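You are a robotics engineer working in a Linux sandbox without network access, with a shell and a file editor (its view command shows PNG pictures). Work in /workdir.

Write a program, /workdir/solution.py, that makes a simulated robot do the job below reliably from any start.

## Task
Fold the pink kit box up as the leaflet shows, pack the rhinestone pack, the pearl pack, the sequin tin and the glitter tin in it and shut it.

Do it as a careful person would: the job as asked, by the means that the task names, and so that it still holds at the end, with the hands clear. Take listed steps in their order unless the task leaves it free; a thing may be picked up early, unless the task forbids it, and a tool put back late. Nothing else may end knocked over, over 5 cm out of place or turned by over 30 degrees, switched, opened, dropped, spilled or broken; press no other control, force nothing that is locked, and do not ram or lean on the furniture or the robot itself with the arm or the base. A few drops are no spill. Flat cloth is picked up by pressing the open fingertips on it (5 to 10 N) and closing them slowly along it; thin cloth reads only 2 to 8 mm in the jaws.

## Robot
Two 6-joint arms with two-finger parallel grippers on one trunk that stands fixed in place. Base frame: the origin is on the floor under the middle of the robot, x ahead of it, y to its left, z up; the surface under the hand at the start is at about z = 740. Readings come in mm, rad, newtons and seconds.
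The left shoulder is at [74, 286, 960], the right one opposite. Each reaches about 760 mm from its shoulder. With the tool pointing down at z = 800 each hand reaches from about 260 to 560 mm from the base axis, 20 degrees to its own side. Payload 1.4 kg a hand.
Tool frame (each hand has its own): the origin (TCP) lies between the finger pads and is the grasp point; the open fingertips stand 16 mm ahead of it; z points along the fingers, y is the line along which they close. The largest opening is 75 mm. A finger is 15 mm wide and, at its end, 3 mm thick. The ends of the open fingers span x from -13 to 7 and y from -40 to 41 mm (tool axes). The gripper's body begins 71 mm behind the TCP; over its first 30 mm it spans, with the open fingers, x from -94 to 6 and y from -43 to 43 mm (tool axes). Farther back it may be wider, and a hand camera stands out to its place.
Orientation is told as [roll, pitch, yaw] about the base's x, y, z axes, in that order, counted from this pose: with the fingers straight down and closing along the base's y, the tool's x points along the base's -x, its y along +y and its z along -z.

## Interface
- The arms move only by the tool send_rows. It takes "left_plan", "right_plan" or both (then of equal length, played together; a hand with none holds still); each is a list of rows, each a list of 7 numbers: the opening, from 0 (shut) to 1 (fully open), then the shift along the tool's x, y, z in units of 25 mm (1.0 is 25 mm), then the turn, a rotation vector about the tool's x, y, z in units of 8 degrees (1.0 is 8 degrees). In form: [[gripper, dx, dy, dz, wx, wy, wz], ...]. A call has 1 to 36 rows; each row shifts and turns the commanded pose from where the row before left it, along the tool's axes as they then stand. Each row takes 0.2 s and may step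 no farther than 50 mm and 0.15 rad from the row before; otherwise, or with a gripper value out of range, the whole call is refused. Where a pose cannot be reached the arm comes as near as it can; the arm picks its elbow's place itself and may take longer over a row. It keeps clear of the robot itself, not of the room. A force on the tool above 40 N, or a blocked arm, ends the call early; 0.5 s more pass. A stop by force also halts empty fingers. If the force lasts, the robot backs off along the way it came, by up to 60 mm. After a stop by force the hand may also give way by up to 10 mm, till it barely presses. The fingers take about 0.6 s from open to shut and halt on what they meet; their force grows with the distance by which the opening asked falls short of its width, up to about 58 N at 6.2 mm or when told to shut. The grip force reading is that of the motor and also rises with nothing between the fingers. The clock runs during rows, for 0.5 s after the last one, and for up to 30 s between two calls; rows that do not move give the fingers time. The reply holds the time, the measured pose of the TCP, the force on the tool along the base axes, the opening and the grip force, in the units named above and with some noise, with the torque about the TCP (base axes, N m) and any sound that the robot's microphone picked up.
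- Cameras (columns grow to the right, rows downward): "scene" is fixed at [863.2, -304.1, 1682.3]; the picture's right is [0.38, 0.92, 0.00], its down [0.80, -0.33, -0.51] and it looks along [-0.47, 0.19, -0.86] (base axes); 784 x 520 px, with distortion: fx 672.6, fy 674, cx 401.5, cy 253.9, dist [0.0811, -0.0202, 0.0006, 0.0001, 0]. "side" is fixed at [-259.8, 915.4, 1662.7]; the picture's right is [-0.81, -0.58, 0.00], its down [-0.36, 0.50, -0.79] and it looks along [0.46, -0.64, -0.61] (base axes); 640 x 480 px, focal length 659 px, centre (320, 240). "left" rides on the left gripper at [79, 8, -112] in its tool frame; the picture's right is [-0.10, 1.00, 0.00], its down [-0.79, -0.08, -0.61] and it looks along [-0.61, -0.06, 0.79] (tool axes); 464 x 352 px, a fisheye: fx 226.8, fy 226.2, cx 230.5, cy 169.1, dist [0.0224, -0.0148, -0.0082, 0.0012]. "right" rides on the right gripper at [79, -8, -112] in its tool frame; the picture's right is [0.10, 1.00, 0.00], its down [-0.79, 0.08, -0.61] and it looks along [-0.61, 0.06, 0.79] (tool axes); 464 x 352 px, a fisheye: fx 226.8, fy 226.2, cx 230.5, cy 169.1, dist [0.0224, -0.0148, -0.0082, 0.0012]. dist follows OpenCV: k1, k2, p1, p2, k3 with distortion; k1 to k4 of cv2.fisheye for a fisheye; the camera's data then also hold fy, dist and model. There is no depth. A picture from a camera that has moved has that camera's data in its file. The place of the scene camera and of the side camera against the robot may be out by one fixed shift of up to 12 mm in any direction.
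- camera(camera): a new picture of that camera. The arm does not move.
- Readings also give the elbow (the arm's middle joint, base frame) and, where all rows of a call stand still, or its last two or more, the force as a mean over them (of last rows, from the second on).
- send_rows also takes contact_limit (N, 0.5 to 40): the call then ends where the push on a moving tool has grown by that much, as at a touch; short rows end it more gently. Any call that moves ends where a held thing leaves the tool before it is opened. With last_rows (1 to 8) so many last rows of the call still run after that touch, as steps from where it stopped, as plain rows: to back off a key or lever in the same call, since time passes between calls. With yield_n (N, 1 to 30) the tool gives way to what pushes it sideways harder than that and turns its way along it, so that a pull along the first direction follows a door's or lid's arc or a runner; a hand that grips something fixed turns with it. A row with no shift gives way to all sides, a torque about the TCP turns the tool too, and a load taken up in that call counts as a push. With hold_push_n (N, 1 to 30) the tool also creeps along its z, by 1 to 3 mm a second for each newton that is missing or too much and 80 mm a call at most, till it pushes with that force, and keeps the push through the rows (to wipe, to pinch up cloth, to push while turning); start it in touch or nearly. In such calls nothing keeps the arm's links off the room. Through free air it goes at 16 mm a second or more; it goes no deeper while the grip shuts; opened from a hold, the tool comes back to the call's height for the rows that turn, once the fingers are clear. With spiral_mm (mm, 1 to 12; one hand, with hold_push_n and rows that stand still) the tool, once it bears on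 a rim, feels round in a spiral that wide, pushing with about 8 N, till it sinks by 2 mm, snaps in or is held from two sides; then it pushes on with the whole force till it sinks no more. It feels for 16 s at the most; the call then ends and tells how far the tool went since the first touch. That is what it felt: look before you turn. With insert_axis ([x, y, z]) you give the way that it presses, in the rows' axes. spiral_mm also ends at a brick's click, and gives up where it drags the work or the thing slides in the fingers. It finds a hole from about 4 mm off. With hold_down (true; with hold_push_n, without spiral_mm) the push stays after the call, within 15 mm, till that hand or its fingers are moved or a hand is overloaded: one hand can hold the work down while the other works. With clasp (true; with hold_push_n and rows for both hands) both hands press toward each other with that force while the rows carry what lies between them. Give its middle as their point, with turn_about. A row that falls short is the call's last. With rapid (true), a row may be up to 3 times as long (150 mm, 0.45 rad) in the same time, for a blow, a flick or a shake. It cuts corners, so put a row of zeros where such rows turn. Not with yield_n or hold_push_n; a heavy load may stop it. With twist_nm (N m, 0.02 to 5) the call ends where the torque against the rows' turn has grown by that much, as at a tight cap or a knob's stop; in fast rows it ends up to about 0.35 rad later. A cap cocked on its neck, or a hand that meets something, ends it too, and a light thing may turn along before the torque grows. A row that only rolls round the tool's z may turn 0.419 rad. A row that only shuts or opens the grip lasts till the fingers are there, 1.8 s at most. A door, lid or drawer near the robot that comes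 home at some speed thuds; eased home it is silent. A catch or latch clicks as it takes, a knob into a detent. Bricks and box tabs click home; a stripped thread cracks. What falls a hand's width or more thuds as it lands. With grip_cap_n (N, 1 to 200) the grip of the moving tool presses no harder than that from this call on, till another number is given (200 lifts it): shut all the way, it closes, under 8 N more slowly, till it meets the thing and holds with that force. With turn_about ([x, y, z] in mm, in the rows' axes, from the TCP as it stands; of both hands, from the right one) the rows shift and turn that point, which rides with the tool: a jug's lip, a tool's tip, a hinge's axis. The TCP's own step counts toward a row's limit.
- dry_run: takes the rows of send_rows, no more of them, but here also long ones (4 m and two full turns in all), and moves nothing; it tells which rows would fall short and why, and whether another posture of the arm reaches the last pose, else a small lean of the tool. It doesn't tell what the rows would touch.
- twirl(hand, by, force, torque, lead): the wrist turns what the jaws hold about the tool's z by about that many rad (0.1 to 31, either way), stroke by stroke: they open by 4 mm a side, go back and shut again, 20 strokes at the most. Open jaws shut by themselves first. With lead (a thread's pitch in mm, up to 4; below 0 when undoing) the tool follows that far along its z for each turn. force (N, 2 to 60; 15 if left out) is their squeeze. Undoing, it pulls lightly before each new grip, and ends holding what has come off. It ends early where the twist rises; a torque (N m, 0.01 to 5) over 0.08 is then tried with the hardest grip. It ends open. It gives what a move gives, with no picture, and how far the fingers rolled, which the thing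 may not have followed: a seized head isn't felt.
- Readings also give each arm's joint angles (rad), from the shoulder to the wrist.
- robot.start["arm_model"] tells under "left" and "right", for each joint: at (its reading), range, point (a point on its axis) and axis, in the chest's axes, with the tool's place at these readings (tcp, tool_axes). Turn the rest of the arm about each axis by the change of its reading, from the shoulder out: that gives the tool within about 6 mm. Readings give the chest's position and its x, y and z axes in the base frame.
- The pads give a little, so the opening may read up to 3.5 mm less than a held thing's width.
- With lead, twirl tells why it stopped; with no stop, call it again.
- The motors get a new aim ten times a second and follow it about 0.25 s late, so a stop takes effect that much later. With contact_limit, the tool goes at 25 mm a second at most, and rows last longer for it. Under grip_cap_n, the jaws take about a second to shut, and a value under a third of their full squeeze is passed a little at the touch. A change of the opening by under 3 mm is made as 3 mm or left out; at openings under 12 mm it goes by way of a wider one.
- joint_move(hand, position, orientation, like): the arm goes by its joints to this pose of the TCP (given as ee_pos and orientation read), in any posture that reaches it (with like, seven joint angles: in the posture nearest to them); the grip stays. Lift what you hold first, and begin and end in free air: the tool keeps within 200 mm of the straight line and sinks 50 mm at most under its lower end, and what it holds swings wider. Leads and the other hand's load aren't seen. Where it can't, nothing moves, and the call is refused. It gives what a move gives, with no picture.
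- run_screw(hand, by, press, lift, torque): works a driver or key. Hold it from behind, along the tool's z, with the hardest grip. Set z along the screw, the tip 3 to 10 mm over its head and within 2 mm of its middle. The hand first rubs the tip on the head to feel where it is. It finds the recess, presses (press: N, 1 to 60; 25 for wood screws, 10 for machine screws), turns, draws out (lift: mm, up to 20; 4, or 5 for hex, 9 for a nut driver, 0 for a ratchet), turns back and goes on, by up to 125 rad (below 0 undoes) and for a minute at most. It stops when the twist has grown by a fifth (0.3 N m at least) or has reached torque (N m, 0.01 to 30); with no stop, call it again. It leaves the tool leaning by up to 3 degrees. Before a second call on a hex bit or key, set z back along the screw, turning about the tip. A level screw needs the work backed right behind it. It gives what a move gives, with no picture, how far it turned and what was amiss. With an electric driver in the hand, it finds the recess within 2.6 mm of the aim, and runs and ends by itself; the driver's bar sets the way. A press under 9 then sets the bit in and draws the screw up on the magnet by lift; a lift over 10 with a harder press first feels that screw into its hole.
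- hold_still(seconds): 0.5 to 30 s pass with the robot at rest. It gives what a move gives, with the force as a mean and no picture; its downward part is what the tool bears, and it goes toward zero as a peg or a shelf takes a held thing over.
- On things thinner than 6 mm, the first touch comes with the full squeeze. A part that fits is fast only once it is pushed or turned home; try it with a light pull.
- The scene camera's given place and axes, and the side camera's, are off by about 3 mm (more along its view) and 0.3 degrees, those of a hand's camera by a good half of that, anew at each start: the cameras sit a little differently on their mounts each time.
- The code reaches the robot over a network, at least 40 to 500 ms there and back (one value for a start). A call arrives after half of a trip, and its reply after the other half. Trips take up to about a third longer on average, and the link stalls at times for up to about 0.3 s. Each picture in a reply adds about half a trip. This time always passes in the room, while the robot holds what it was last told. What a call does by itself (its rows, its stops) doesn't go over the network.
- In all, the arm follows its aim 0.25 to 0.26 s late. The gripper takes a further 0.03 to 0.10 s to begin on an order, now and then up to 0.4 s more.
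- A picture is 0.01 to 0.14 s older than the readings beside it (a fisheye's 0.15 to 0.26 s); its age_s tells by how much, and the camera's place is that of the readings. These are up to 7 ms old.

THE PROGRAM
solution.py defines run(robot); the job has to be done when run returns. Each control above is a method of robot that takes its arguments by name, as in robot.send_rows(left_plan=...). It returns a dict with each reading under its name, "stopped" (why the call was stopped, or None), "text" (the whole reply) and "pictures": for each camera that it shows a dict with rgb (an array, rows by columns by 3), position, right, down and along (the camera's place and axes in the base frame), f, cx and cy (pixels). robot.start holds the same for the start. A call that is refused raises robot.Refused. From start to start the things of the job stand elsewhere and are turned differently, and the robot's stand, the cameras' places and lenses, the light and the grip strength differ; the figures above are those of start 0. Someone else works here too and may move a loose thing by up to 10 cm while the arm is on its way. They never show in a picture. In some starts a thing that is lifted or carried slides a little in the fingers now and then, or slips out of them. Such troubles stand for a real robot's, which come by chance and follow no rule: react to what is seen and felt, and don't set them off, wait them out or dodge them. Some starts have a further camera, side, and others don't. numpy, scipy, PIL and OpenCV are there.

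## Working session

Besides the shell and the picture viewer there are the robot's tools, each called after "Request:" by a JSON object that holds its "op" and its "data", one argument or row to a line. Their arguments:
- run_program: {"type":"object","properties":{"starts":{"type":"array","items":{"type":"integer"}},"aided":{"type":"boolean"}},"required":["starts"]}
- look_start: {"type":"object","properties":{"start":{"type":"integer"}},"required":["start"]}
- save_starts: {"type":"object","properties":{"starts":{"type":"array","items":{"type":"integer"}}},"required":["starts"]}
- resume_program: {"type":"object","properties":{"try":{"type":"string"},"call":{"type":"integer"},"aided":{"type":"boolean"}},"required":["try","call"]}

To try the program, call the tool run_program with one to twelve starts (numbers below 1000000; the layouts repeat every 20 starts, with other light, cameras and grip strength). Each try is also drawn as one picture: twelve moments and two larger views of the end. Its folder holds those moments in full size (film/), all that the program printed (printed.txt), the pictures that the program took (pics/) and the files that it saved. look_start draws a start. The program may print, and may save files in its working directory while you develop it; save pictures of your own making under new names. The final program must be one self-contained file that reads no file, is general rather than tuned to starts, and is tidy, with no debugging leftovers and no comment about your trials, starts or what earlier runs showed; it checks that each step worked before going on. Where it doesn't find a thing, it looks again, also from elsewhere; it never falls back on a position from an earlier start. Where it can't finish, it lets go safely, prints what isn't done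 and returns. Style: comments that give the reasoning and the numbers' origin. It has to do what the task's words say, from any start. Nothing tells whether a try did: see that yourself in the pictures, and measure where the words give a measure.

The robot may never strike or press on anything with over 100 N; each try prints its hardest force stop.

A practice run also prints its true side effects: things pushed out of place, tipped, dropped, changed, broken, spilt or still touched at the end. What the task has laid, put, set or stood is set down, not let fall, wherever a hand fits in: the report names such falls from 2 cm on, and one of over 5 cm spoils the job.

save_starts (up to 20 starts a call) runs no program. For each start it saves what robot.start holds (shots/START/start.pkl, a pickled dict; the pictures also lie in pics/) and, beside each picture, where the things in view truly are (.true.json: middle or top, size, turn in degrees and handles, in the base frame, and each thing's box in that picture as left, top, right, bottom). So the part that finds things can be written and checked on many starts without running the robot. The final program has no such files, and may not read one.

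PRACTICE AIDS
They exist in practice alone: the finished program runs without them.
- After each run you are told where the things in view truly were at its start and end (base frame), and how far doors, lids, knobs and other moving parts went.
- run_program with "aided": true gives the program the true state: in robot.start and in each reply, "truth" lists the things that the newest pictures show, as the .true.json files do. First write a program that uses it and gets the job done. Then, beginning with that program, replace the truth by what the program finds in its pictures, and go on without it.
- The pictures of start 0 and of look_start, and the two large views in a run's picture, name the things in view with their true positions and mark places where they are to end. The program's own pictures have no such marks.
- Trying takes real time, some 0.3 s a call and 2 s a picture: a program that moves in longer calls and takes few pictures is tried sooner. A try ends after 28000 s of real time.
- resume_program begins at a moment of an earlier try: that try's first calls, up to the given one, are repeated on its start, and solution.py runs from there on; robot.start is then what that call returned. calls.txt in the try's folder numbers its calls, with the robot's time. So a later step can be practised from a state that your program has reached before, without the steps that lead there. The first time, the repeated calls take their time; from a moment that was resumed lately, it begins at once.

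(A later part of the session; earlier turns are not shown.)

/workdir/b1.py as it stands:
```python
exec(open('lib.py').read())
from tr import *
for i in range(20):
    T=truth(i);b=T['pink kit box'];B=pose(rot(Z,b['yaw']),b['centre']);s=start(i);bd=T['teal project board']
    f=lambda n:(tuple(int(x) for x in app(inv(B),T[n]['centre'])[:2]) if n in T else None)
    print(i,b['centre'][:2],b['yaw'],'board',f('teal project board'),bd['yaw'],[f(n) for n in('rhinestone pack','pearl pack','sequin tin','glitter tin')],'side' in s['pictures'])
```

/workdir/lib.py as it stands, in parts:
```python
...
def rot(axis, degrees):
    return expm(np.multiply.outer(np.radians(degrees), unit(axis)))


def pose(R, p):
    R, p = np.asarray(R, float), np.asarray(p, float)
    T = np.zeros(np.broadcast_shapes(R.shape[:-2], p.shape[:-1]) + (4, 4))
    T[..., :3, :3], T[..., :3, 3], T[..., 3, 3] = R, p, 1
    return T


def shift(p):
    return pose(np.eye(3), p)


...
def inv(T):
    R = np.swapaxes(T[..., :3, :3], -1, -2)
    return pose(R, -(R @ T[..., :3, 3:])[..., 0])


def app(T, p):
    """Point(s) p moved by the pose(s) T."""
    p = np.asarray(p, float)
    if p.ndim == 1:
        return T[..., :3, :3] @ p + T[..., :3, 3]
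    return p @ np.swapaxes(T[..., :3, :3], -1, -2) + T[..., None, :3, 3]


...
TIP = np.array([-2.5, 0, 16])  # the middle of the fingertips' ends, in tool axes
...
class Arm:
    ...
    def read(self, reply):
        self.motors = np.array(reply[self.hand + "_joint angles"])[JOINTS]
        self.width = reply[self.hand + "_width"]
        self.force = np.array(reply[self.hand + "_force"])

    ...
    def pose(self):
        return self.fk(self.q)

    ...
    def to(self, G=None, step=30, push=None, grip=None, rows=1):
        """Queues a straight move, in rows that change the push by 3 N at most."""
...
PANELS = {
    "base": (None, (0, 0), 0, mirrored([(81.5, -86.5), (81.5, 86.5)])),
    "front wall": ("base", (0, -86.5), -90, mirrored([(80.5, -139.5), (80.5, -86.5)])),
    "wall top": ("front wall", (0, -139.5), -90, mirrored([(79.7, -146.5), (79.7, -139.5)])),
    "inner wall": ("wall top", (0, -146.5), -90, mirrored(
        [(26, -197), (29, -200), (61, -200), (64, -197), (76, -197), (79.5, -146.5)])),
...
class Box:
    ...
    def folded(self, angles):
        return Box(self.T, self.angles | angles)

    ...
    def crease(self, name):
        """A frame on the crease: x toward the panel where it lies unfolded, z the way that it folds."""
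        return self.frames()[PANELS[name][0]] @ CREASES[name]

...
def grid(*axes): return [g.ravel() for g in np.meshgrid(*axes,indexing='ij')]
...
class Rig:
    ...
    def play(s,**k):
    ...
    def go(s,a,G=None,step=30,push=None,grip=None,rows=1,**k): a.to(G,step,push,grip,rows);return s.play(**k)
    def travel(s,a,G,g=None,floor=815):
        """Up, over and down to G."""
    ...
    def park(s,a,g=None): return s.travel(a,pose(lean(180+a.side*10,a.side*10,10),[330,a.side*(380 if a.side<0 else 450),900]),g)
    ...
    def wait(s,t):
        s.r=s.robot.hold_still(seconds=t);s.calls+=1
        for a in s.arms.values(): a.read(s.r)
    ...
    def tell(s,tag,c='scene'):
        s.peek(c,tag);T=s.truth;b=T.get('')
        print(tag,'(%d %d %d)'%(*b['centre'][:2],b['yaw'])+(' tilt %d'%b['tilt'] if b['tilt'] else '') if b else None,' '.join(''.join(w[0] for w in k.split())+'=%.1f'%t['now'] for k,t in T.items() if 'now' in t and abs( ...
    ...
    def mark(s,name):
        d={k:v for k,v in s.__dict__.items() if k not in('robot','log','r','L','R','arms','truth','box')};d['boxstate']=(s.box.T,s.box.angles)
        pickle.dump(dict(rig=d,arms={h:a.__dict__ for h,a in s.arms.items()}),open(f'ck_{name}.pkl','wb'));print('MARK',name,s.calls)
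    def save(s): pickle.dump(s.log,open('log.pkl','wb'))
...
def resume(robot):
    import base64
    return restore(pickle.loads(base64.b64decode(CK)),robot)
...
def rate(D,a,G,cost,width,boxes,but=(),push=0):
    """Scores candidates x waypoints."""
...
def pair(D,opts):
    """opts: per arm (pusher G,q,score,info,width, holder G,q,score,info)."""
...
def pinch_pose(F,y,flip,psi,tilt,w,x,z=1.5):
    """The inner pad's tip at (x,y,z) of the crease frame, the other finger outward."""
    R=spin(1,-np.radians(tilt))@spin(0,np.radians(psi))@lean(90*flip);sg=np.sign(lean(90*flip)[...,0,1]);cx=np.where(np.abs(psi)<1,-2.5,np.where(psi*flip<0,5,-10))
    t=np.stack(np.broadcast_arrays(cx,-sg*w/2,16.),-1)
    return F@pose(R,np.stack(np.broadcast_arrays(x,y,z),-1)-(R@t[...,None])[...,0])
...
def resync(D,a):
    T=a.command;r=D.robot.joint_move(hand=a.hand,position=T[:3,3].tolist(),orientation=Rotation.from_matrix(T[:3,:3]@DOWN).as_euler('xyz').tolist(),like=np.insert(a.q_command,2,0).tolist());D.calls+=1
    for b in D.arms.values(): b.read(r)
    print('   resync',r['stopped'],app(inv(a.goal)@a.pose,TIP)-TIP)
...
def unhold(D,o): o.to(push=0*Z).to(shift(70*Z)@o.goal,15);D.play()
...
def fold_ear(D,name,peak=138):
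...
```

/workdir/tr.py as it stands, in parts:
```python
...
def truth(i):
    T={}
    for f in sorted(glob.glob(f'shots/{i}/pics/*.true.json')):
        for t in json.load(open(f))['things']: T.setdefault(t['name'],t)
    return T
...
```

```bash
cd /workdir && cat dev3.py e13.py e11.py e4.py mk.sh mock.py sh.py tr.py
```

```text
class Flap:
    """Panels that are folded up together about one crease; those in `bent` share the angle."""
    def __init__(s,chain,bent,ys): s.chain,s.bent,s.ys,s.name=chain,bent,ys,next(iter(chain))
    def angle(s,box): return sum(box.angles[n] for n in s.bent)
    def at(s,box,t):
        second=min(t/2,7+t/18) if len(s.bent)>1 else 0
        return box.folded(dict(zip(s.bent,(t-second,second))))
    def face(s,box,t):
        ang=s.at(box,t).angles;p=np.zeros(2);h=0;pts=[]
        for n,l in s.chain.items():
            h+=math.radians(ang[n]);e=np.array([math.cos(h),math.sin(h)]);up=np.array([-e[1],e[0]])
            pts.append(p-1.5*up+np.outer(np.linspace(0,l,math.ceil(l)+1),e));p=p+l*e
        return np.vstack(pts+[p+1.5*up])
FLAPS={'right side':Flap({'right side':53},['right side'],[0,-28,28,-55,55]),'left side':Flap({'left side':53},['left side'],[0,-28,28,-55,55]),
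 'inner wall':Flap({'wall top':7,'inner wall':50.5},['wall top','inner wall'],[0,-15,15]),
 'front wall':Flap({'front wall':53,'wall top':7,'inner wall':50.5},['front wall'],[0,-15,15]),
 'right lid wing':Flap({'right lid wing':45.5},['right lid wing'],[10,-5,25]),'left lid wing':Flap({'left lid wing':45.5},['left lid wing'],[-10,5,-25]),
 'lid flap':Flap({'lid flap':46.3},['lid flap'],[0,-15,15])}
def in_jaws(face,tilt,d):
    """Points as (across the jaws, up the pads) from the inner fingertip, which stands d inside the crease."""
    t=math.radians(tilt);return (face-[-d,1.5+3*max(0,math.sin(t))])@spin(2,t)[:2,:2]
def opening(face,tilt,d):
    p=in_jaws(face,tilt,d);p=p[p[:,1]>-.5];return p[:,0].max() if len(p) else -99
def lead(a,q,push):
    return np.linalg.norm((a.nominal(q+a.give(q,push))-a.nominal(q))[...,:3,3],axis=-1)
def plan_fold(D,f,tops,arms=None):
    F=D.box.crease(f.name);best=None;th=f.angle(D.box);d=min(58,71-f.face(D.box,th)[:,0].max())
    y,flip,psi,top=grid(f.ys,[1,-1],[0,-12,12,-24,24],tops)
    G=np.stack([pinch_pose(F,y,flip,psi,t+0*top,w,x,z) for t,w,x,z in((-2,75,-d,1.5),(top,55,-d,4),(top,75,-d,4),(0,75,-min(d,25),65))],1)
    for a in arms or(D.L,D.R):
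        a.touch=TIP;q=a.ik(G)[0][:,:3];soft=np.maximum(0,lead(a,q[:,1],-(22 if th<25 else 18)*Z)-103);qc=q+a.give(q,-18*Z);sp=np.minimum(qc-a.limits[:,0],a.limits[:,1]-qc).min((1,2))
        cost=abs(psi)*.2+abs(y-f.ys[0])*.02+(max(tops)-top)*.7+np.maximum(0,.06-sp)*300+soft*1.5+np.maximum(0,lead(a,q[:,0],-22*Z)-70)*.2
        i,q,sc=rate(D,a,G,cost,75,[D.box],but=[*f.chain,PANELS[f.name][0]]+(['base'] if 'wall top' in f.chain else[]),push=22)
        if len(i) and(best is None or sc[0]<best[0]): best=sc[0],a,y[i[0]],flip[i[0]],psi[i[0]],top[i[0]]
    if best is None: raise Failed('no pinch '+f.name)
    print('  choose',best[1].hand[0],*best[2:],end=' ');return best[1:]
def fold_once(D,f,peak,hold=8,N=22):
    box=D.box;F=box.crease(f.name);th0=th=f.angle(box);B0=box.T;out=[]
    first=th<3 and len(f.bent)==1
    a,y,flip,psi,top=plan_fold(D,f,[17] if first else [36,30,24] if th<25 else [42,36,30,24] if th<43 else [32,26,20])
    if getattr(D,'busy',None)!=a.hand: D.park(D.other(a));D.busy=a.hand
    P=lambda t,w,d,up=0:pinch_pose(F,y,flip,psi,t,w,-d,1.5+3*max(0,math.sin(math.radians(t)))+up)
    inner=lambda w:app(inv(P(0,75,0)),app(F,[0,y,0]))*[1,w/75,1];g=lambda:D.r[a.hand+'_grasp_force']
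    def press(G): return -Z*min(N,N*103/lead(a,a.ik(G)[0],-N*Z))
    face=f.face(box,th);k=face[:,0].argmax();d=min(58,71-face[k,0]);t=-2.3 if face[k,1]<6 else 0
    above=P(t,75,d,max(25,face[:,1].max()+10))
    if gap(a.goal,above)[0]>70 or gap(a.goal,above)[1]>.6: D.travel(a,above,75)
    if getattr(a,'lost',0): D.go(a,above,grip=75);resync(D,a);a.lost=False
    a.touch=inner(10 if t<0 else 75)
    a.to(above,15,grip=75).to(P(t,75,d,7),12).to(P(t,75,d),3,-3*Z).to(push=press(P(t,75,d)))
    w=min(72,d+face[k,0]);s0=max(0,in_jaws(face[k],t,d)[1])
    if th<43:
        w-=3;d-=1;a.to(P(t,w+1,d),3,grip=w,rows=2).to(rows=1);D.play();out.append(f'{g():.0f}');a.touch=inner(w*.7)
        for _ in range(2 if th<12 else 0):
            if g()<10.5: w-=3.05;d-=3;D.go(a,grip=w,rows=2);out.append(f'{g():.0f}')
        out.append('|');slow=not first and th0<25
        for t in np.linspace(t,top,math.ceil((top-t)/(5.5 if slow else 7.5))+1)[1:]:
            while in_jaws(f.face(box,th)[k],t,d)[1]<s0 and th<110: th+=.5
            need=in_jaws(f.face(box,th)[k],t,d)[0]-1
            if not first and(need<w-2 or slow and g()<6.5 and d>6): w=min(need,w-3.05);d-=need-w
            a.touch=inner(w);G=P(t,w+1,d);a.to(G,30,press(G),grip=w,rows=2).to(rows=6 if slow and t>12 else 1);D.play();out.append(f'{g():.0f}')
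            if getattr(a,'lost',0) or slow and d<=6 and g()<5: break
    else:
        th1,t1=th,t
        for th in np.linspace(th1,peak,15)[1:]:
            face=f.face(box,th);tt=t1+(top-t1)*min(1,(th-th1)/max(105-th1,25));p=in_jaws(face[int(len(face)*.62)],0,d)
            if th>110: tt=min(tt,math.degrees(math.atan2(p[1],p[0])))
            if in_jaws(face,tt,d)[:,0].min()<2: break
            t=tt;w=opening(face,t,d);a.touch=inner(w*np.interp(th,[120,170],[1,0]));G=P(t,w,d);a.to(G,20,press(G),grip=w)
            if th>120: D.play()
        D.play()
    D.wait(hold);D.peek(a.hand);out.append(f'aim {th:.0f} is {f.angle(D.box):.0f} d {d:.0f} w {w:.0f} N {-a.push[2]:.0f}')
    rest=max(0,.65*(th-11-6*(len(f.bent)-1)));face=f.face(box,rest);back=min(d,66-face[:,0].max())
    if th>140: a.to(P(25,w,d),10)
    a.touch=inner(75);a.to(P(min(max(t,25*(th>140)),30),75,d),10,-10*Z,grip=75,rows=2).to(P(min(t,15),75,d,8),12,0*Z).to(P(0,75,back,max(25,face[:,1].max()+12)),15);D.play();D.peek(a.hand)
    print(' '.join(out),f'-> {f.angle(D.box):.1f} drift {((D.box.T-B0)[:3,3]@F[:3,0]):.0f}')
def fold(D,name,want,peak,tries=7,**k):
    f=FLAPS[name];print(name)
    for _ in range(tries):
        th=f.angle(D.box)
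        if th>=want: return
        fold_once(D,f,peak,**k)

FINGERS=np.array([[x,s*(3+.25*(16-z)),z] for z,lo in((16,-10),(10,-13),(4,-16),(-3,-20),(-9,-25),(-15,-30),(-21,-36)) for x in(5,lo) for s in(1,-1)])
def hold(D,o,HG,N=16):
    D.travel(o,HG[0],0);o.touch=TIP
    if getattr(o,'lost',0): resync(D,o);o.lost=False
    o.to(shift(8*Z)@HG[1],15).to(HG[1],4,-3*Z).to(push=-N*Z);D.play()
def unhold(D,o): o.to(push=0*Z).to(shift(70*Z)@o.goal,15);D.play()
def ear_poses(box,name,R,angles,r=38):
    C=box.crease(name);h=C[:3,1]*np.sign(C[2,1]);p=(FINGERS-TIP)@np.swapaxes(R,1,2);low=p@h<25;G=[]
    for t in np.radians(angles):
        e=C[:3,0]*math.cos(t)+C[:3,2]*math.sin(t);n=C[:3,2]*math.cos(t)-C[:3,0]*math.sin(t)
        tip=C[:3,3]+e*(r-((p@e)*low).sum(1)/low.sum(1))[:,None]-n*(1.5+np.where(low,p@n,-99).max(1))[:,None]
        G.append(pose(R,tip-R@TIP))
    return np.stack(G,1)
def fold_ear(D,name,peak=138):
    box=D.box;th0=box.angles[name];sv=-1 if 'front' in name else 1;opts=[];angles=np.r_[np.linspace(th0-16,peak,12)]
    pts=[(0,-sv*v) for v in(175,115,60)]+[(u,sv*-175) for u in(-55,55)]+[(u,-175) for u in(-55,55)];pc=[0,0,3,1,1,4,4]
    for a in(D.L,D.R):
        az=heading(box.crease(name)[:3,3]-a.foot);xh,tw,by=grid(np.arange(-105,106,15),np.arange(-90,91,30),[0,10,20,30,40]);m=(by>0)|(tw==0);xh,tw,by=xh[m],tw[m],by[m]
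        G=ear_poses(box,name,lean(az+180+xh,az+tw,by),angles);G=np.concatenate([shift(45*Z)@G[:,:1],G],1)
        i,q,sc=rate(D,a,G[:,[0,1,4,7,10,12]],by*.25+abs(xh)*.01,0,[box],but=[name])
        if len(i): opts.append((a,(G[i],q,sc,np.c_[xh,tw,by][i],0),holders(D,D.other(a),pts,pc,[box,box.folded({name:90})])))
    a,G,HG,_=pair(D,opts);o=D.other(a);B0=box.T
    if getattr(o,'held',None) is None or gap(o.held,HG[1])[0]>3:
        for b in(a,o):
            if getattr(b,'held',None) is not None: unhold(D,b);b.held=None
        D.park(a);hold(D,o,HG);o.held=HG[1]
    D.travel(a,G[0],0);a.touch=TIP
    for g in G[1:]: a.to(g,12)
    D.play();D.wait(8);D.peek(a.hand);top=dict(D.box.angles)
    expect={name:.65*(peak-11)}
    for g in G[-2:5:-1]: a.to(g,12)
    D.go(a,shift(50*Z)@a.goal,15);D.peek(a.hand);side=PANELS[name][0]
    print(name,f'peak {top[name]:.0f} side {top[side]:.0f} -> {D.box.angles[name]:.1f} side {D.box.angles[side]:.0f} drift',(D.box.T-B0)[:2,3])
def run(robot):
    D=resume(robot)
    try:
        D.tell('start')
        for n in('left back ear','right back ear','left front ear','right front ear'): fold_ear(D,n)
        for b in(D.L,D.R):
            if getattr(b,'held',None) is not None: unhold(D,b);b.held=None
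        D.park(D.R);D.tell('ears');D.mark('a')
        fold(D,'inner wall',82,150,8);D.tell('inner');D.mark('b')
        fold(D,'front wall',48,92,8);D.park(D.L);D.tell('end');D.mark('c')
    except Failed as e: print('NOTE',e)
    finally: D.save()
def run(robot):
    D=resume(robot)
    try:
        D.tell('start')
        fold(D,'left side',80,138,8);fold(D,'right side',80,138,8);D.mark('a')
        fold(D,'inner wall',95,178,8);D.park(D.L);D.tell('end');D.mark('b')
    except Failed as e: print('NOTE',e)
    finally: D.save()
def run(robot):
    D=Rig(robot);L,R=D.L,D.R
    try:
        D.B=truth_box(robot.start['truth']);D.B0=D.B.copy();cal_all(D);D.park(L,0);D.mark('cal')
        xh,tw,by=grid([90,-90],np.arange(-60,61,15),np.arange(0,41,5));Rl=lean(xh,tw,by)
        P=[[-146,30,40],[-146,30,-3],[-126,30,-3],[-85,30,35]]
        G=np.stack([D.B@tip_at(Rl,p) for p in P],1);i,q=D.choose(L,G,np.abs(by*np.cos(np.radians(tw))-25)*.5+np.abs(by*np.sin(np.radians(tw)))*.5,0);print(xh[i],tw[i],by[i]);Rl=Rl[i]
        hold(D,R,[[10,-40],[20,-60],[20,-110]],q,0)
        D.travel(L,G[i,0],0);D.go(L,D.B@tip_at(Rl,[-146,30,12]),10);D.where(L)
        for z in(4,0,-4): D.go(L,D.B@tip_at(Rl,[-146,30,z]),4);D.where(L)
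        D.pic('left');D.mark('down')
        for u in(-138,-132,-126): D.go(L,D.B@tip_at(Rl,[u,30,-3]),3);D.where(L)
        D.tell('pushed','left')
        for p in([-126,30,5],[-122,30,14],[-112,30,24],[-100,30,32],[-85,30,35]):
            D.go(L,D.B@tip_at(Rl,p),3);D.where(L);D.tell('lift','left')
        D.go(L,D.B@tip_at(Rl,[-140,30,50]),5);D.tell('free','left');D.tell('free')
    finally: D.save()
#!/bin/bash
# usage: mk.sh exp.py [checkpoint.pkl]
cat head.py geo.py arm.py camc.py box.py flat.py dev.py dev2.py dev3.py > lib.py; cat lib.py $1 > solution.py
[ -n "$2" ] && echo "CK='$(base64 -w0 $2)'" >> solution.py
python3 -m py_compile solution.py
"""Kinematic dry run of solution.py: catches crashes and reach failures before a real run."""
import sys,runpy,numpy as np,os,io,contextlib
from tr import *
n=int(sys.argv[1]) if len(sys.argv)>1 else 10
ns=runpy.run_path('solution.py');G=ns['run'].__globals__
def find(k):
    f=sys._getframe(2)
    while f:
        if k in f.f_locals and not f.f_code.co_filename.endswith('mock.py'): return f.f_locals
        f=f.f_back
def tell(D,tag,c='scene'):
    if not hasattr(D,'box'): D.box=G['Box'](D.B)
    l=find('rest')
    if l and 'f' in l: D.box=l['f'].at(D.box,l['rest'])
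    l=find('expect')
    if l: D.box=D.box.folded(l['expect'])
    print(tag)
G['Rig'].tell=tell;G['Rig'].peek=lambda D,c,tag='':tell(D,'')
class Robot:
    class Refused(Exception): pass
    def __init__(s): s.start=start(n);s.T=truth(n);s.start['truth']=list(s.T.values());s.last=dict(s.start);s.rows=0
    def reply(s,**k):
        r=dict(s.last);r.update(stopped=None,text='clock',truth=list(s.T.values()));r.update(k);return r
    def send_rows(s,**k):
        D=sys._getframe(1).f_locals['s']
        for h in('left','right'):
            a=D.arms[h]
            if h+'_plan' in k:
                s.last[h+'_joint angles']=list(np.insert(a.q_sent-a.backlash*a.way,2,0));s.last[h+'_width']=75*k[h+'_plan'][-1][0];s.last[h+'_grasp_force']=10
                assert 1<=len(k[h+'_plan'])<=36 and all(0<=r[0]<=1 for r in k[h+'_plan'])
                if G['gap'](a.command,a.nominal(a.q_command))[0]>1: print('NOTE clipped',G['gap'](a.command,a.nominal(a.q_command)))
            else: s.last[h+'_joint angles']=list(np.insert(a.motors,2,0))
        return s.reply()
    def camera(s,camera): return s.reply()
    def hold_still(s,seconds): return s.reply()
    def joint_move(s,**k): return s.reply()
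os.makedirs('/tmp/mock',exist_ok=True);r=Robot();os.chdir('/tmp/mock');out=io.StringIO()
try:
    with contextlib.redirect_stdout(out): ns['run'](r)
    print('mock ok');print('\n'.join(l[:int(os.environ.get('W',60))] for l in out.getvalue().split('\n') if 'choose' in l or 'NOTE' in l or '->' in l))
except Exception as e:
    import traceback;print('\n'.join(out.getvalue().split('\n')[-5:]));print(''.join(traceback.format_exc().split('\n',3)[3:])[-900:])
import sys,glob,cv2,numpy as np
# usage: sh.py run idx,idx [x0,y0,x1,y1] [scale] [cols]
run=glob.glob(f'runs/{sys.argv[1]}*')[0];fs=sorted(glob.glob(run+'/pics/*.png'))
if sys.argv[2].startswith('f'): fs=sorted(glob.glob(run+'/film/*.png'));sys.argv[2]=sys.argv[2][1:]
ims=[cv2.imread(fs[int(i)]) for i in sys.argv[2].split(',')]
if len(sys.argv)>3 and sys.argv[3]!='-': x0,y0,x1,y1=map(int,sys.argv[3].split(','));ims=[i[y0:y1,x0:x1] for i in ims]
s=float(sys.argv[4]) if len(sys.argv)>4 else 1;ims=[cv2.resize(i,None,fx=s,fy=s,interpolation=cv2.INTER_CUBIC if s>=1 else cv2.INTER_AREA) for i in ims]
h=max(i.shape[0] for i in ims);w=max(i.shape[1] for i in ims);ims=[np.pad(i,((0,h-i.shape[0]),(0,w-i.shape[1]),(0,0))) for i in ims]
c=int(sys.argv[5]) if len(sys.argv)>5 else 2
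c=min(c,len(ims))
while len(ims)%c: ims.append(ims[0]*0)
cv2.imwrite('v/a.png',np.vstack([np.hstack(ims[i:i+c]) for i in range(0,len(ims),c)]));print([fs[int(i)].split('/')[-1] for i in sys.argv[2].split(',')])
import json,glob,pickle
def truth(i):
    T={}
    for f in sorted(glob.glob(f'shots/{i}/pics/*.true.json')):
        for t in json.load(open(f))['things']: T.setdefault(t['name'],t)
    return T
def start(i): return pickle.load(open(f'shots/{i}/start.pkl','rb'))
```

View /workdir/start0/pics/000_scene.png

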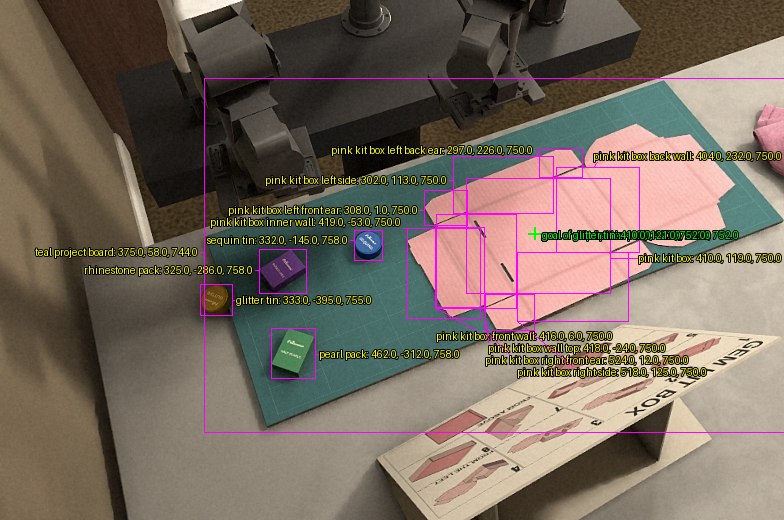

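```bash
cd /workdir && ls runs runs/027_start10 runs/027_start10/pics | head -80 && cat runs/027_start10/printed.txt | tail -40 && python3 b1.py
```

```text
runs:
002_start19
003_start19
004_start10
005_start10
006_start10
007_start10
008_start10
009_start10
010_start10
011_start10
012_start10
013_start10
014_start10
015_start10
016_start10
017_start10
018_start10
019_start10
020_start10
021_start10
022_start10
023_start10
024_start10
025_start10
026_start10
027_start10

runs/027_start10:
calls.txt
ck_a.pkl
ck_b.pkl
ck_c.pkl
film
film.png
log.pkl
pics
printed.txt
solution.py

runs/027_start10/pics:
271_left.json
271_left.png
272_scene.json
272_scene.png
280_left.json
280_left.png
282_left.json
282_left.png
286_left.json
286_left.png
288_left.json
288_left.png
297_right.json
297_right.png
299_right.json
299_right.png
304_right.json
304_right.png
306_right.json
306_right.png
309_scene.json
309_scene.png
320_right.json
320_right.png
322_right.json
322_right.png
333_right.json
333_right.png
335_right.json
335_right.png
345_right.json
345_right.png
347_right.json
347_right.png
358_right.json
358_right.png
360_right.json
360_right.png
371_right.json
   choose left pushes [0 0 0] hold [   0 -175    0    0    0] clear 75 score 0.0
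right back ear peak 80 side 92 -> 45.5 side 82 drift [ 0. -1.]
   choose right pushes [-75   0   0] hold [  0 175   0   0   0] clear 97 score 2.3
left front ear peak 127 side 84 -> 74.5 side 84 drift [0. 0.]
   choose right pushes [0 0 0] hold [  0 175   0   0   0] clear 72 score 0.0
right front ear peak 122 side 89 -> 71.7 side 89 drift [0. 0.]
ears (357 64 -1) rbe=45.5 lbe=80.4 rs=81.9 ls=75.5
MARK a 265
inner wall
  choose r -15 -1 0 36 5 2 7 | 6 10 8 0 aim 25 is 0 d 3 w 59 N 22 -> 0.3 drift 1
  choose r -15 -1 0 36 3 1 6 | 10 9 8 8 3 aim 31 is 29 d 2 w 59 N 22 -> 0.4 drift 1
  choose r -15 -1 0 36 0 2 5 | 10 9 7 4 aim 26 is 24 d 2 w 59 N 22 -> 0.2 drift 1
  choose r -15 -1 0 36 STOP stopped in row 3 (right hand): the held thing left the tool; the commanded  []
4 4 5 | 13 12 11 8 0 aim 32 is -1 d 2 w 59 N -0 -> 0.3 drift 1
  choose r -15 -1 0 36    resync None [ 4.5 -1.8  4.7]
STOP stopped in row 5 (right hand): the held thing left the tool; the commanded  []
6 14 | 12 10 7 2 0 aim 34 is 1 d 8 w 62 N -0 -> 0.8 drift 0
  choose r -15 -1 0 36    resync None [ 3.6 -2.3  4.6]
STOP stopped in row 3 (right hand): the held thing left the tool; the commanded  []
2 9 12 | 11 10 8 5 0 aim 34 is 1 d 4 w 59 N -0 -> 1.4 drift 0
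  choose r -15 -1 0 36    resync None [ 5.5 -2.2  6.6]
STOP stopped in row 4 (right hand): the held thing left the tool; the commanded  []
3 13 | 11 10 8 4 0 aim 35 is 1 d 8 w 62 N -0 -> 1.6 drift 0
  choose r -15 -1 0 36    resync None [ 3.6 -2.7  4. ]
STOP stopped in row 5 (right hand): the held thing left the tool; the commanded  []
4 14 | 13 11 9 0 aim 29 is 2 d 9 w 65 N -0 -> 2.5 drift 1
inner (357 59 -1) wt=3.3 lfe=73.9 rfe=71.8 ls=75.2 rs=81.7
MARK b 366
front wall
  choose r -15 -1 12 17    resync None [ 1.9 -2.   3.2]
0 12 | 11 9 6 aim 12 is -0 d -44 w 65 N 22 -> 0.0 drift 0
  choose r -15 -1 12 17 3 13 | 11 8 5 aim 12 is -0 d -43 w 65 N 22 -> 0.0 drift 1
  choose r -15 -1 12 17 3 4 12 | 10 8 6 aim 12 is -0 d -47 w 62 N 22 -> 0.0 drift 0
  choose r -15 -1 12 17 4 14 | 12 10 6 aim 12 is -0 d -43 w 65 N 22 -> 0.0 drift 1
  choose r -15 -1 12 17 5 7 11 | 10 8 5 aim 12 is -0 d -47 w 62 N 22 -> 0.0 drift 0
  choose r -15 -1 12 17 3 9 12 | 11 8 6 aim 12 is -0 d -46 w 62 N 22 -> 0.0 drift 0
  choose r -15 -1 12 17 3 11 | 9 7 4 aim 12 is -0 d -43 w 65 N 22 -> 0.0 drift 0
  choose r -15 -1 12 17 6 11 | 10 8 5 aim 12 is -0 d -44 w 65 N 22 -> 0.0 drift 1
end (357 56 0) wt=3.7 lfe=73.7 rfe=71.4 ls=75.1 rs=81.6
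MARK c 445
0 [410.0, 119.0] 3.0 board (-38, -59) -89.0 [(-106, -399), (29, -433), (-91, -259), (-103, -509)] True
1 [434.0, 218.0] -1.0 board (0, 1) -91.0 [(-116, -403), (-14, -391), (122, -283), (-24, -232)] True
2 [435.0, 95.0] 1.0 board (0, 1) -89.0 [(-6, -274), (154, -345), (131, -205), (77, -428)] True
3 [329.0, 206.0] 1.0 board (0, 1) -89.0 [(-41, -333), (144, -312), (34, -250), (65, -445)] True
4 [312.0, 225.0] 45.0 board (0, 1) -45.0 [(148, -244), (150, -355), (-96, -446), (77, -445)] True
5 [430.0, 196.0] 0.0 board (0, 2) -90.0 [(-13, -442), (135, -279), (71, -431), (-139, -306)] True
6 [440.0, 167.0] 0.0 board (0, 1) -90.0 [(156, -311), (35, -260), (142, -204), (-140, -203)] True
7 [339.0, 39.0] 0.0 board (0, 2) -90.0 [(-61, -317), (16, -329), (117, -214), (-12, -429)] True
8 [379.0, 113.0] -8.0 board (8, -51) -89.0 [(22, -262), (222, -422), (125, -490), (-78, -368)] True
9 [380.0, 204.0] 0.0 board (0, 1) -90.0 [(-125, -293), (67, -415), (-124, -376), (-6, -374)] True
10 [385.0, 65.0] -1.0 board (0, 1) -91.0 [(-15, -244), (-116, -185), (-101, -276), (-118, -366)] True
11 [324.0, 164.0] 0.0 board (0, 1) -90.0 [(-115, -287), (-80, -391), (141, -224), (-128, -198)] True
12 [326.0, 94.0] 0.0 board (0, 2) -90.0 [(-8, -437), (-114, -357), (132, -195), (77, -295)] True
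13 [482.0, 85.0] -1.0 board (0, 1) -91.0 [(20, -455), (126, -414), (-122, -191), (145, -288)] True
14 [322.0, 184.0] 0.0 board (0, 2) -90.0 [(-56, -435), (30, -341), (-60, -330), (158, -335)] True
15 [384.0, 194.0] 0.0 board (0, 1) -90.0 [(80, -455), (-42, -413), (132, -211), (-100, -289)] True
16 [446.0, 139.0] -3.0 board (-18, -40) -90.0 [(-99, -282), (114, -258), (29, -241), (-116, -186)] True
17 [430.0, 88.0] 0.0 board (0, 2) -90.0 [(-13, -297), (-38, -455), (84, -291), (-135, -383)] True
18 [393.0, 225.0] -7.0 board (-2, -80) -89.0 [(-87, -374), (168, -430), (-36, -522), (123, -231)] True
19 [422.0, 193.0] 0.0 board (0, 1) -90.0 [(-44, -443), (59, -411), (-22, -268), (-132, -343)] True
```

```bash
cd /workdir
cat > lv.py <<'E'
import sys,glob,pickle,cv2,numpy as np
# usage: lv.py run [idx,idx] [scale] [cols] : pictures from a run's log
L=[e for e in pickle.load(open(glob.glob(f'runs/{sys.argv[1]}*')[0]+'/log.pkl','rb')) if e[0]=='pic']
if len(sys.argv)<3: print([(i,e[1],e[2]) for i,e in enumerate(L)]);sys.exit()
s=float(sys.argv[3]) if len(sys.argv)>3 else 1
ims=[]
for i in sys.argv[2].split(','):
    im=L[int(i)][3]['rgb'][...,::-1]
    if im.shape[1]>700: im=im[50:402,230:694]
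    elif im.shape[1]>500: im=im[60:412,90:554]
    ims.append(cv2.resize(im,None,fx=s,fy=s,interpolation=cv2.INTER_CUBIC if s>=1 else cv2.INTER_AREA))
c=min(int(sys.argv[4]) if len(sys.argv)>4 else 2,len(ims))
while len(ims)%c: ims.append(ims[0]*0)
cv2.imwrite('v/a.png',np.vstack([np.hstack(ims[i:i+c]) for i in range(0,len(ims),c)]))
E
python3 lv.py 027 | cut -c1-300; python3 lv.py 027 1,3,4,9; head -8 runs/027_start10/printed.txt
```

```text
[(0, 'scene', 'start'), (1, 'left', ''), (2, 'left', ''), (3, 'left', ''), (4, 'left', ''), (5, 'right', ''), (6, 'right', ''), (7, 'right', ''), (8, 'right', ''), (9, 'scene', 'ears'), (10, 'right', ''), (11, 'right', ''), (12, 'right', ''), (13, 'right', ''), (14, 'right', ''), (15, 'right', ''), 
start (357 65 -1) rs=81.6 ls=74.1
   choose left pushes [-30   0   0] hold [   0 -175  -30    0    0] clear 54 score 0.6
left back ear peak 136 side 93 -> 80.5 side 75 drift [0. 0.]
   choose left pushes [0 0 0] hold [   0 -175    0    0    0] clear 75 score 0.0
right back ear peak 80 side 92 -> 45.5 side 82 drift [ 0. -1.]
   choose right pushes [-75   0   0] hold [  0 175   0   0   0] clear 97 score 2.3
left front ear peak 127 side 84 -> 74.5 side 84 drift [0. 0.]
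   choose right pushes [0 0 0] hold [  0 175   0   0   0] clear 72 score 0.0
```

View /workdir/v/a.png

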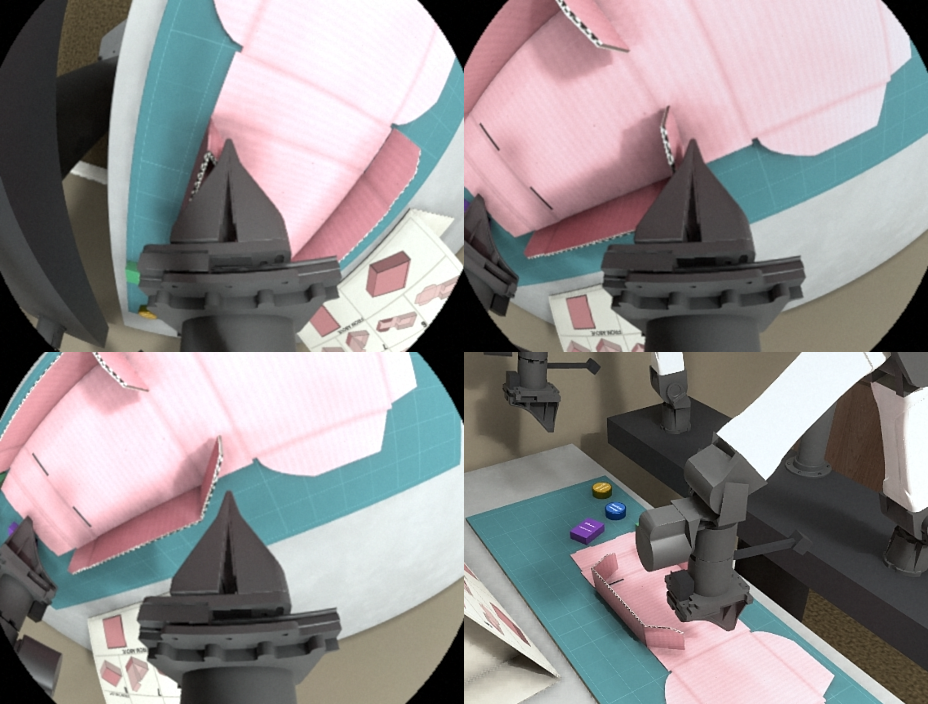

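```bash
cd /workdir && python3 - <<'E'
s=open('dev3.py').read()
s=s.replace("i,q,sc=rate(D,a,G[:,[0,1,4,7,10,12]],by*.25+abs(xh)*.01,0,[box],but=[name])","i,q,sc=rate(D,a,G,by*.25+abs(xh)*.01,0,[box,box.folded({PANELS[name][0]:93})],but=[name]);q=q[:,[0,1,4,7,10,12]]")
open('dev3.py','w').write(s)
E
cat > dev4.py <<'E'
def about(box,point,axis,deg):
    T=box.T@shift(point);return T@pose(rot(axis,deg),np.zeros(3))@inv(T)
def side_grips(D,a,box,moves,names=('left side','right side'),vs=(45,30,0)):
    out=[]
    for name in names:
        F=box.crease(name);v,flip,psi=grid(vs,[1,-1],[0,-10,10,-20,20,-30,30]);y=v*np.sign(F[:3,1]@box.T[:3,1])
        G=pinch_pose(F,y,flip,psi,0*y,0,0*y,18+0*y);G=np.stack([shift(50*Z)@G]+[M@G for M in moves]+[G],1)
        i,q,sc=rate(D,a,G,abs(psi)*.1+abs(v-vs[0])*.1,30,[box],but=[name,'base'] if len(moves) else [name])
        out+=[(G[k],q[j],sc[j],(name[0],v[k],flip[k],psi[k])) for j,k in enumerate(i)]
    out.sort(key=lambda x:x[2]);return [np.array([o[k] for o in out]) for k in range(4)]
SWEEP=[(135,70,-50,0),(135,28,-50,0),(95,28,-50,0),(60,42,-50,0),(30,55,-42,20),(5,62,-35,46),(-12,64,-33,46),(-30,59,-30,40),(-32,40,-15,35),(-24,24,-4,26),(-12,16,0,13)]
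def roll_front(D):
    box=D.box;F=box.crease('front wall');a,o=D.R,D.L;up=about(box,[0,349,-1.5],X,-7)
    flip,psi=grid([1,-1],[0,-10,10,-20,20]);G=np.stack([pinch_pose(F,0*psi,flip,psi,t+0*psi,w,x+0*psi,z+0*psi) for x,z,t,w in SWEEP],1)
    i,q,sc=rate(D,a,G,abs(psi)*.4,30,[box],but=['front wall','wall top','inner wall','left front ear','right front ear'])
    _,G,HG,(flip,psi)=pair(D,[(a,(G[i],q,sc,np.c_[flip,psi][i],45),side_grips(D,o,box,[up]))])
    def st(tag,c='right'):
        D.tell(tag,c);T=inv(F)@a.pose;print('     tip',app(T,TIP)[::2],'goal',app(inv(F)@a.goal,TIP)[::2],'w',a.width,'g',D.r['right_grasp_force'],'z',D.truth.get('',{}).get('centre',[0]*3)[2])
    D.park(a);D.travel(o,HG[0],40);o.touch=TIP
    if getattr(o,'lost',0): resync(D,o);o.lost=False
    o.to(HG[2],12).to(grip=0,rows=4);D.play();print('gripped',o.width)
    D.go(o,HG[1],8);D.travel(a,G[0],0);a.touch=TIP
    if getattr(a,'lost',0): resync(D,a);a.lost=False
    D.go(a,G[1],12);st('entry');D.go(a,G[2],8);st('under')
    o.to(HG[2],6).to(push=-12*Z);a.to(G[3],7);D.play();st('down');D.mark('b')
    for g,(x,z,t,w) in zip(G[4:],SWEEP[4:]): D.go(a,g,8,grip=w);st((x,z))
    D.go(a,pinch_pose(F,0,flip,psi,0,0,-3.5,16),3,grip=0,rows=3);D.wait(2);st('squeezed')
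    D.go(a,grip=35,rows=3);D.go(a,shift(70*Z)@a.goal,15);st('free')
    o.to(push=0*Z).to(grip=30,rows=3).to(HG[0],15);D.play();st('end','scene')
E
sed -i 's/dev3.py > lib.py/dev3.py dev4.py > lib.py/' mk.sh
cat > e14.py <<'E'
def run(robot):
    D=resume(robot)
    try:
        D.tell('start')
        fold_ear(D,'right back ear')
        for b in(D.L,D.R):
            if getattr(b,'held',None) is not None: unhold(D,b);b.held=None
        D.mark('a');roll_front(D);D.mark('c')
    except Failed as e: print('NOTE',e)
    finally: D.save()
E
sed -i "s/def tell(D,tag,c='scene'):/def tell(D,tag,c='scene'):\n    D.truth={}/" mock.py
./mk.sh e14.py runs/027_start10/ck_a.pkl && W=150 python3 mock.py
```

```text
mock ok
   choose left pushes [-30   0   0] hold [   0 -175    0    0    0] clear 50 score 0.3
right back ear peak 46 side 82 -> 82.5 side 82 drift [0. 0.]
   choose right pushes [-1  0] hold ['l' '45' '-1' '30'] clear 46 score 3.0
```

Request:
{"op": "resume_program", "data": {
  "try": "027_start10",
  "call": 265,
  "aided": true
}}

```text
start 10: the program ran to its end; ended at 642 s after 44 calls; force stops 0; side effects: none; picture: runs/028_start10/film.png
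truly, at the start (base frame, mm): pink kit box middle [385.0, 65.0, 750.0], turned -1.0 degrees; rhinestone pack middle [365.0, -179.0, 758.0], turned 112.0 degrees; pink kit box inside top [385.0, 67.0, 752.0], turned -1.0 degrees; pearl pack middle [265.0, -118.0, 758.0], turned -83.0 degrees; sequin tin middle [279.0, -210.0, 758.0], turned -78.0 degrees; glitter tin middle [260.0, -299.0, 758.0], turned 15.0 degrees; pink kit box left side middle [277.0, 67.0, 750.0], turned to -0.0 degrees (shut 90.0, open 0.0); pink kit box left front ear middle [275.0, -46.0, 750.0], turned to -0.0 degrees (shut 90.0, open 0.0); pink kit box front wall middle [383.0, -48.0, 750.0], turned to -0.0 degrees (shut 90.0, open 0.0); teal project board middle [385.0, 67.0, 744.0], turned -91.0 degrees; pink kit box wall top middle [383.0, -78.0, 750.0], turned to -0.0 degrees (shut 90.0, open 0.0); pink kit box left back ear middle [278.0, 179.0, 750.0], turned to 0.0 degrees (shut 90.0, open 0.0); pink kit box inner wall middle [382.0, -107.0, 750.0], turned to -0.0 degrees (shut 90.0, open 0.0); pink kit box back wall middle [386.0, 179.0, 750.0], turned to -0.0 degrees (shut 90.0, open 0.0); pink kit box right side middle [493.0, 64.0, 750.0], turned to -0.0 degrees (shut 90.0, open 0.0); pink kit box right front ear middle [491.0, -49.0, 750.0], turned to -0.0 degrees (shut 90.0, open 0.0)
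truly, at the end (base frame, mm): pink kit box middle [361.0, 73.0, 750.0], turned 2.0 degrees; rhinestone pack middle [365.0, -179.0, 758.0], turned 112.0 degrees; pink kit box inside top [361.0, 75.0, 752.0], turned 2.0 degrees; pearl pack middle [244.0, -118.0, 758.0], turned -88.0 degrees; sequin tin middle [279.0, -210.0, 758.0], turned -78.0 degrees; glitter tin middle [260.0, -299.0, 758.0], turned 15.0 degrees; pink kit box left back ear middle [298.0, 159.0, 783.0], turned to 80.3 degrees (shut 90.0, open 0.0); pink kit box left side middle [273.0, 70.0, 776.0], turned to 75.6 degrees (shut 90.0, open 0.0); pink kit box inner wall middle [367.0, -76.0, 787.0], turned to 1.2 degrees (shut 90.0, open 0.0); pink kit box left front ear middle [304.0, -20.0, 783.0], turned to 74.5 degrees (shut 90.0, open 0.0); pink kit box right front ear middle [422.0, -17.0, 781.0], turned to 71.6 degrees (shut 90.0, open 0.0); pink kit box front wall middle [365.0, -40.0, 753.0], turned to 5.2 degrees (shut 90.0, open 0.0); pink kit box wall top middle [366.0, -67.0, 759.0], turned to 67.5 degrees (shut 90.0, open 0.0); pink kit box back wall middle [357.0, 186.0, 750.0], turned to -0.0 degrees (shut 90.0, open 0.0); teal project board middle [385.0, 67.0, 744.0], turned -91.0 degrees; pink kit box right back ear middle [415.0, 163.0, 781.0], turned to 81.3 degrees (shut 90.0, open 0.0)
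truly, parts that move: pink kit box left side turns from 90 (shut) to 0 (open) degrees: -0 at the start, -0 to 92.6 on the way, 75.6 at the end; pink kit box left front ear turns from 90 (shut) to 0 (open) degrees: -0 at the start, -0 to 126.8 on the way, 74.5 at the end; pink kit box front wall turns from 90 (shut) to 0 (open) degrees: -0 at the start, -0.2 to 17.9 on the way, 5.2 at the end; pink kit box wall top turns from 90 (shut) to 0 (open) degrees: -0 at the start, -0.3 to 123 on the way, 67.5 at the end; pink kit box left back ear turns from 90 (shut) to 0 (open) degrees: 0 at the start, 0 to 136.5 on the way, 80.3 at the end; pink kit box inner wall turns from 90 (shut) to 0 (open) degrees: -0 at the start, -1.9 to 13.3 on the way, 1.2 at the end; pink kit box back wall turns from 90 (shut) to 0 (open) degrees: -0 at the start, -2.7 to 2.3 on the way, -0 at the end; pink kit box right side turns from 90 (shut) to 0 (open) degrees: -0 at the start, -0 to 92.3 on the way, 82 at the end
start (357 64 -1) rbe=45.5 lbe=80.4 rs=81.9 ls=75.5
   choose left pushes [-30   0   0] hold [   0 -175    0    0    0] clear 50 score 0.3
right back ear peak 138 side 92 -> 81.5 side 82 drift [0. 0.]
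MARK a 276
   choose right pushes [-1  0] hold ['l' '45' '-1' '30'] clear 46 score 3.0
gripped 2.6
entry (354 68 -2) tilt 9 ls=83.2 lbe=80.3 bw=2.3 lfe=74.3 rbe=81.4 rfe=71.6
     tip [138.9  26.6] goal [135.  28.] w 0.0 g 39.4 z 784.0
under (354 68 -2) tilt 9 ls=83.2 lbe=80.3 bw=2.3 rfe=71.6 lfe=74.3 rbe=81.4
     tip [100.5  27.1] goal [95. 28.] w 0.0 g 39.1 z 784.0
down (358 76 2) iw=11.3 ls=87.7 lbe=80.3 wt=13.0 fw=17.7 lfe=74.9 rfe=71.5 rbe=81.3
     tip [69.9 36.2] goal [60. 42.] w 0.0 g 39.3 z 750.0
MARK b 287
(30, 55) (358 76 2) iw=13.3 wt=50.1 ls=87.8 lbe=80.3 fw=17.9 lfe=75.4 rfe=71.5 rbe=81.3
     tip [53.4 41.8] goal [37.4 48.3] w 19.6 g 0.0 z 750.0
(5, 62) (358 76 2) iw=10.8 wt=91.8 ls=87.9 lbe=80.3 fw=17.9 lfe=75.8 rfe=71.5 rbe=81.3
     tip [37.3 42.4] goal [23.8 48.8] w 45.5 g 0.0 z 750.0
(-12, 64) (358 76 2) iw=5.1 ls=89.1 lbe=80.3 wt=86.3 fw=6.1 lfe=74.6 rfe=71.5 rbe=81.3
     tip [17.4 48.8] goal [ 7.3 51.5] w 46.0 g 0.9 z 750.0
(-30, 59) (358 76 2) iw=7.3 ls=89.3 lbe=80.3 wt=108.7 fw=10.9 lfe=74.6 rfe=71.5 rbe=81.3
     tip [ 3.2 45. ] goal [-12.7  49. ] w 40.5 g 1.5 z 750.0
(-32, 40) (358 76 2) iw=7.5 ls=89.5 fw=8.4 lbe=80.3 wt=115.9 lfe=74.5 rfe=74.0 rs=81.9
     tip [ 1.9 35. ] goal [-15.1  35.5] w 34.8 g 1.1 z 750.0
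(-24, 24) (358 76 2) iw=7.6 fw=3.6 ls=89.6 wt=123.0 lbe=80.3 lfe=75.9 rfe=78.3 rs=82.0
     tip [ 4.5 26.1] goal [-11.   23.1] w 26.4 g 1.4 z 750.0
(-12, 16) (358 76 2) iw=4.6 ls=89.6 lbe=80.3 wt=122.5 lfe=74.5 rfe=72.9 rbe=81.3
     tip [10.5 27.7] goal [-5.5 16. ] w 14.1 g 7.4 z 750.0
squeezed (358 76 2) iw=-1.8 ls=89.7 lbe=80.3 wt=102.6 lfe=74.5 rfe=71.7 rbe=81.3
     tip [28.8 36.4] goal [-3.5 16. ] w 3.7 g 18.7 z 750.0
free (358 76 2) ls=89.6 lbe=80.3 iw=1.2 lfe=74.5 rfe=71.7 wt=67.6 fw=5.2 rbe=81.3
     tip [ 7.  84.9] goal [-3.5 86. ] w 35.0 g 0.0 z 750.0
end (361 73 2) lbe=80.3 ls=75.6 iw=1.2 lfe=74.5 rfe=71.6 fw=5.2 wt=67.5 rbe=81.3
     tip [ 6.8 85.1] goal [-3.5 86. ] w 35.0 g 0.0 z 750.0
MARK c 309
```

```bash
cd /workdir
cat > jl.py <<'E'
import sys,glob,pickle,numpy as np
np.set_printoptions(precision=0,suppress=True,linewidth=200)
L=[e for e in pickle.load(open(glob.glob(f'runs/{sys.argv[1]}*')[0]+'/log.pkl','rb')) if e[0]=='move']
for e in L[int(sys.argv[3]):int(sys.argv[4])]:
    if sys.argv[2] in e[1]:
        m,qs,qc,way,F,w,tq=e[1][sys.argv[2]];print(round(e[2]),'cmd-mot',(qc-m)*1000,'goal-mot',(qs-m)*1000,'way',way,'F',F)
E
python3 jl.py 028 right 0 99; python3 lv.py 028 5,6,7,12
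```

```text
574 cmd-mot [ 10.  28. -34.  10.  15.  12.] goal-mot [  4.  11. -21.  22.   3.   6.] way [ 1.  1. -1. -1.  1.  1.] F [-3. -3. -0.]
577 cmd-mot [  8.  78.  14. -63.  17.  10.] goal-mot [  1.   2. -29.  18.   1.   3.] way [ 1.  1.  1. -1.  1.  1.] F [-1. -1. 18.]
598 cmd-mot [ 11.   1. -34.  18.   8.  13.] goal-mot [  6.  18. -21.   5.  -4.   7.] way [ 1. -1. -1.  1.  1.  1.] F [ 1. -0. -2.]
600 cmd-mot [  7. -29.  26. -20.  -1.  16.] goal-mot [ 13. -12.  13. -33.  11.  22.] way [-1. -1.  1.  1. -1. -1.] F [ 2. -0.  1.]
616 cmd-mot [ 17.   7.  16. -26. -13.  21.] goal-mot [ 11. -11.   3. -13.  -1.  14.] way [ 1.  1.  1. -1. -1.  1.] F [-1. -1.  2.]
617 cmd-mot [ 18.   5.  15. -33.  -5.  23.] goal-mot [ 12. -13.   1. -20.   6.  17.] way [ 1.  1.  1. -1. -1.  1.] F [-1. -1.  2.]
619 cmd-mot [ 22. -14.  -0. -22.  15.  30.] goal-mot [ 16.   3. -14. -10.   3.  23.] way [ 1. -1.  1. -1.  1.  1.] F [-0.  1. -2.]
622 cmd-mot [ 28. -19. -13. -17. -18.  26.] goal-mot [ 22.  -2.   0.  -4. -30.  20.] way [ 1. -1. -1. -1.  1.  1.] F [ 1. -3. -3.]
623 cmd-mot [ 35.  -8. -24.  -9. -33.  32.] goal-mot [ 28.   9. -10. -22. -44.  25.] way [ 1. -1. -1.  1.  1.  1.] F [ 1. -5. -2.]
624 cmd-mot [ 23.   7. -26.  -6. -26.  28.] goal-mot [ 16.   4. -13. -18. -37.  21.] way [ 1.  0. -1.  1.  1.  1.] F [-2. -3.  0.]
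626 cmd-mot [ 22.  23. -27.  -3.  -2.  23.] goal-mot [ 15.   6. -13. -15. -14.  16.] way [ 1.  1. -1.  1.  1.  1.] F [-2. -4.  1.]
627 cmd-mot [ 25.  26. -29. -20. -17.  28.] goal-mot [ 19.   9. -16. -33. -28.  21.] way [ 1.  1. -1.  1.  1.  1.] F [-3. -6.  2.]
629 cmd-mot [ 23.  28. -26. -27. -15.  31.] goal-mot [ 16.  10. -13. -39. -27.  24.] way [ 1.  1. -1.  1.  1.  1.] F [-1. -5.  1.]
630 cmd-mot [ 18.  34. -29. -20. -20.  22.] goal-mot [ 11.  17. -16. -33. -32.  16.] way [ 1.  1. -1.  1.  1.  1.] F [-2. -5.  3.]
632 cmd-mot [ 20.  47. -18. -46. -18.  34.] goal-mot [ 14.  30.  -4. -58. -29.  27.] way [ 1.  1. -1.  1.  1.  1.] F [-1. -5.  6.]
633 cmd-mot [  20.   41.   -1. -113.  -65.   54.] goal-mot [  24.   59.  -14. -101.  -76.   59.] way [-1. -1.  1. -1.  1. -1.] F [ 4. -3. 10.]
637 cmd-mot [ 15.  26. -15. -45. -21.  23.] goal-mot [ 19.  44. -28. -34. -32.  28.] way [-1. -1.  1. -1.  1. -1.] F [-0. -1.  4.]
638 cmd-mot [ 12.  -3. -33.  17. -14.  17.] goal-mot [ 17.  14. -20.   4. -25.  23.] way [-1. -1. -1.  1.  1. -1.] F [ 0. -0. -1.]
```

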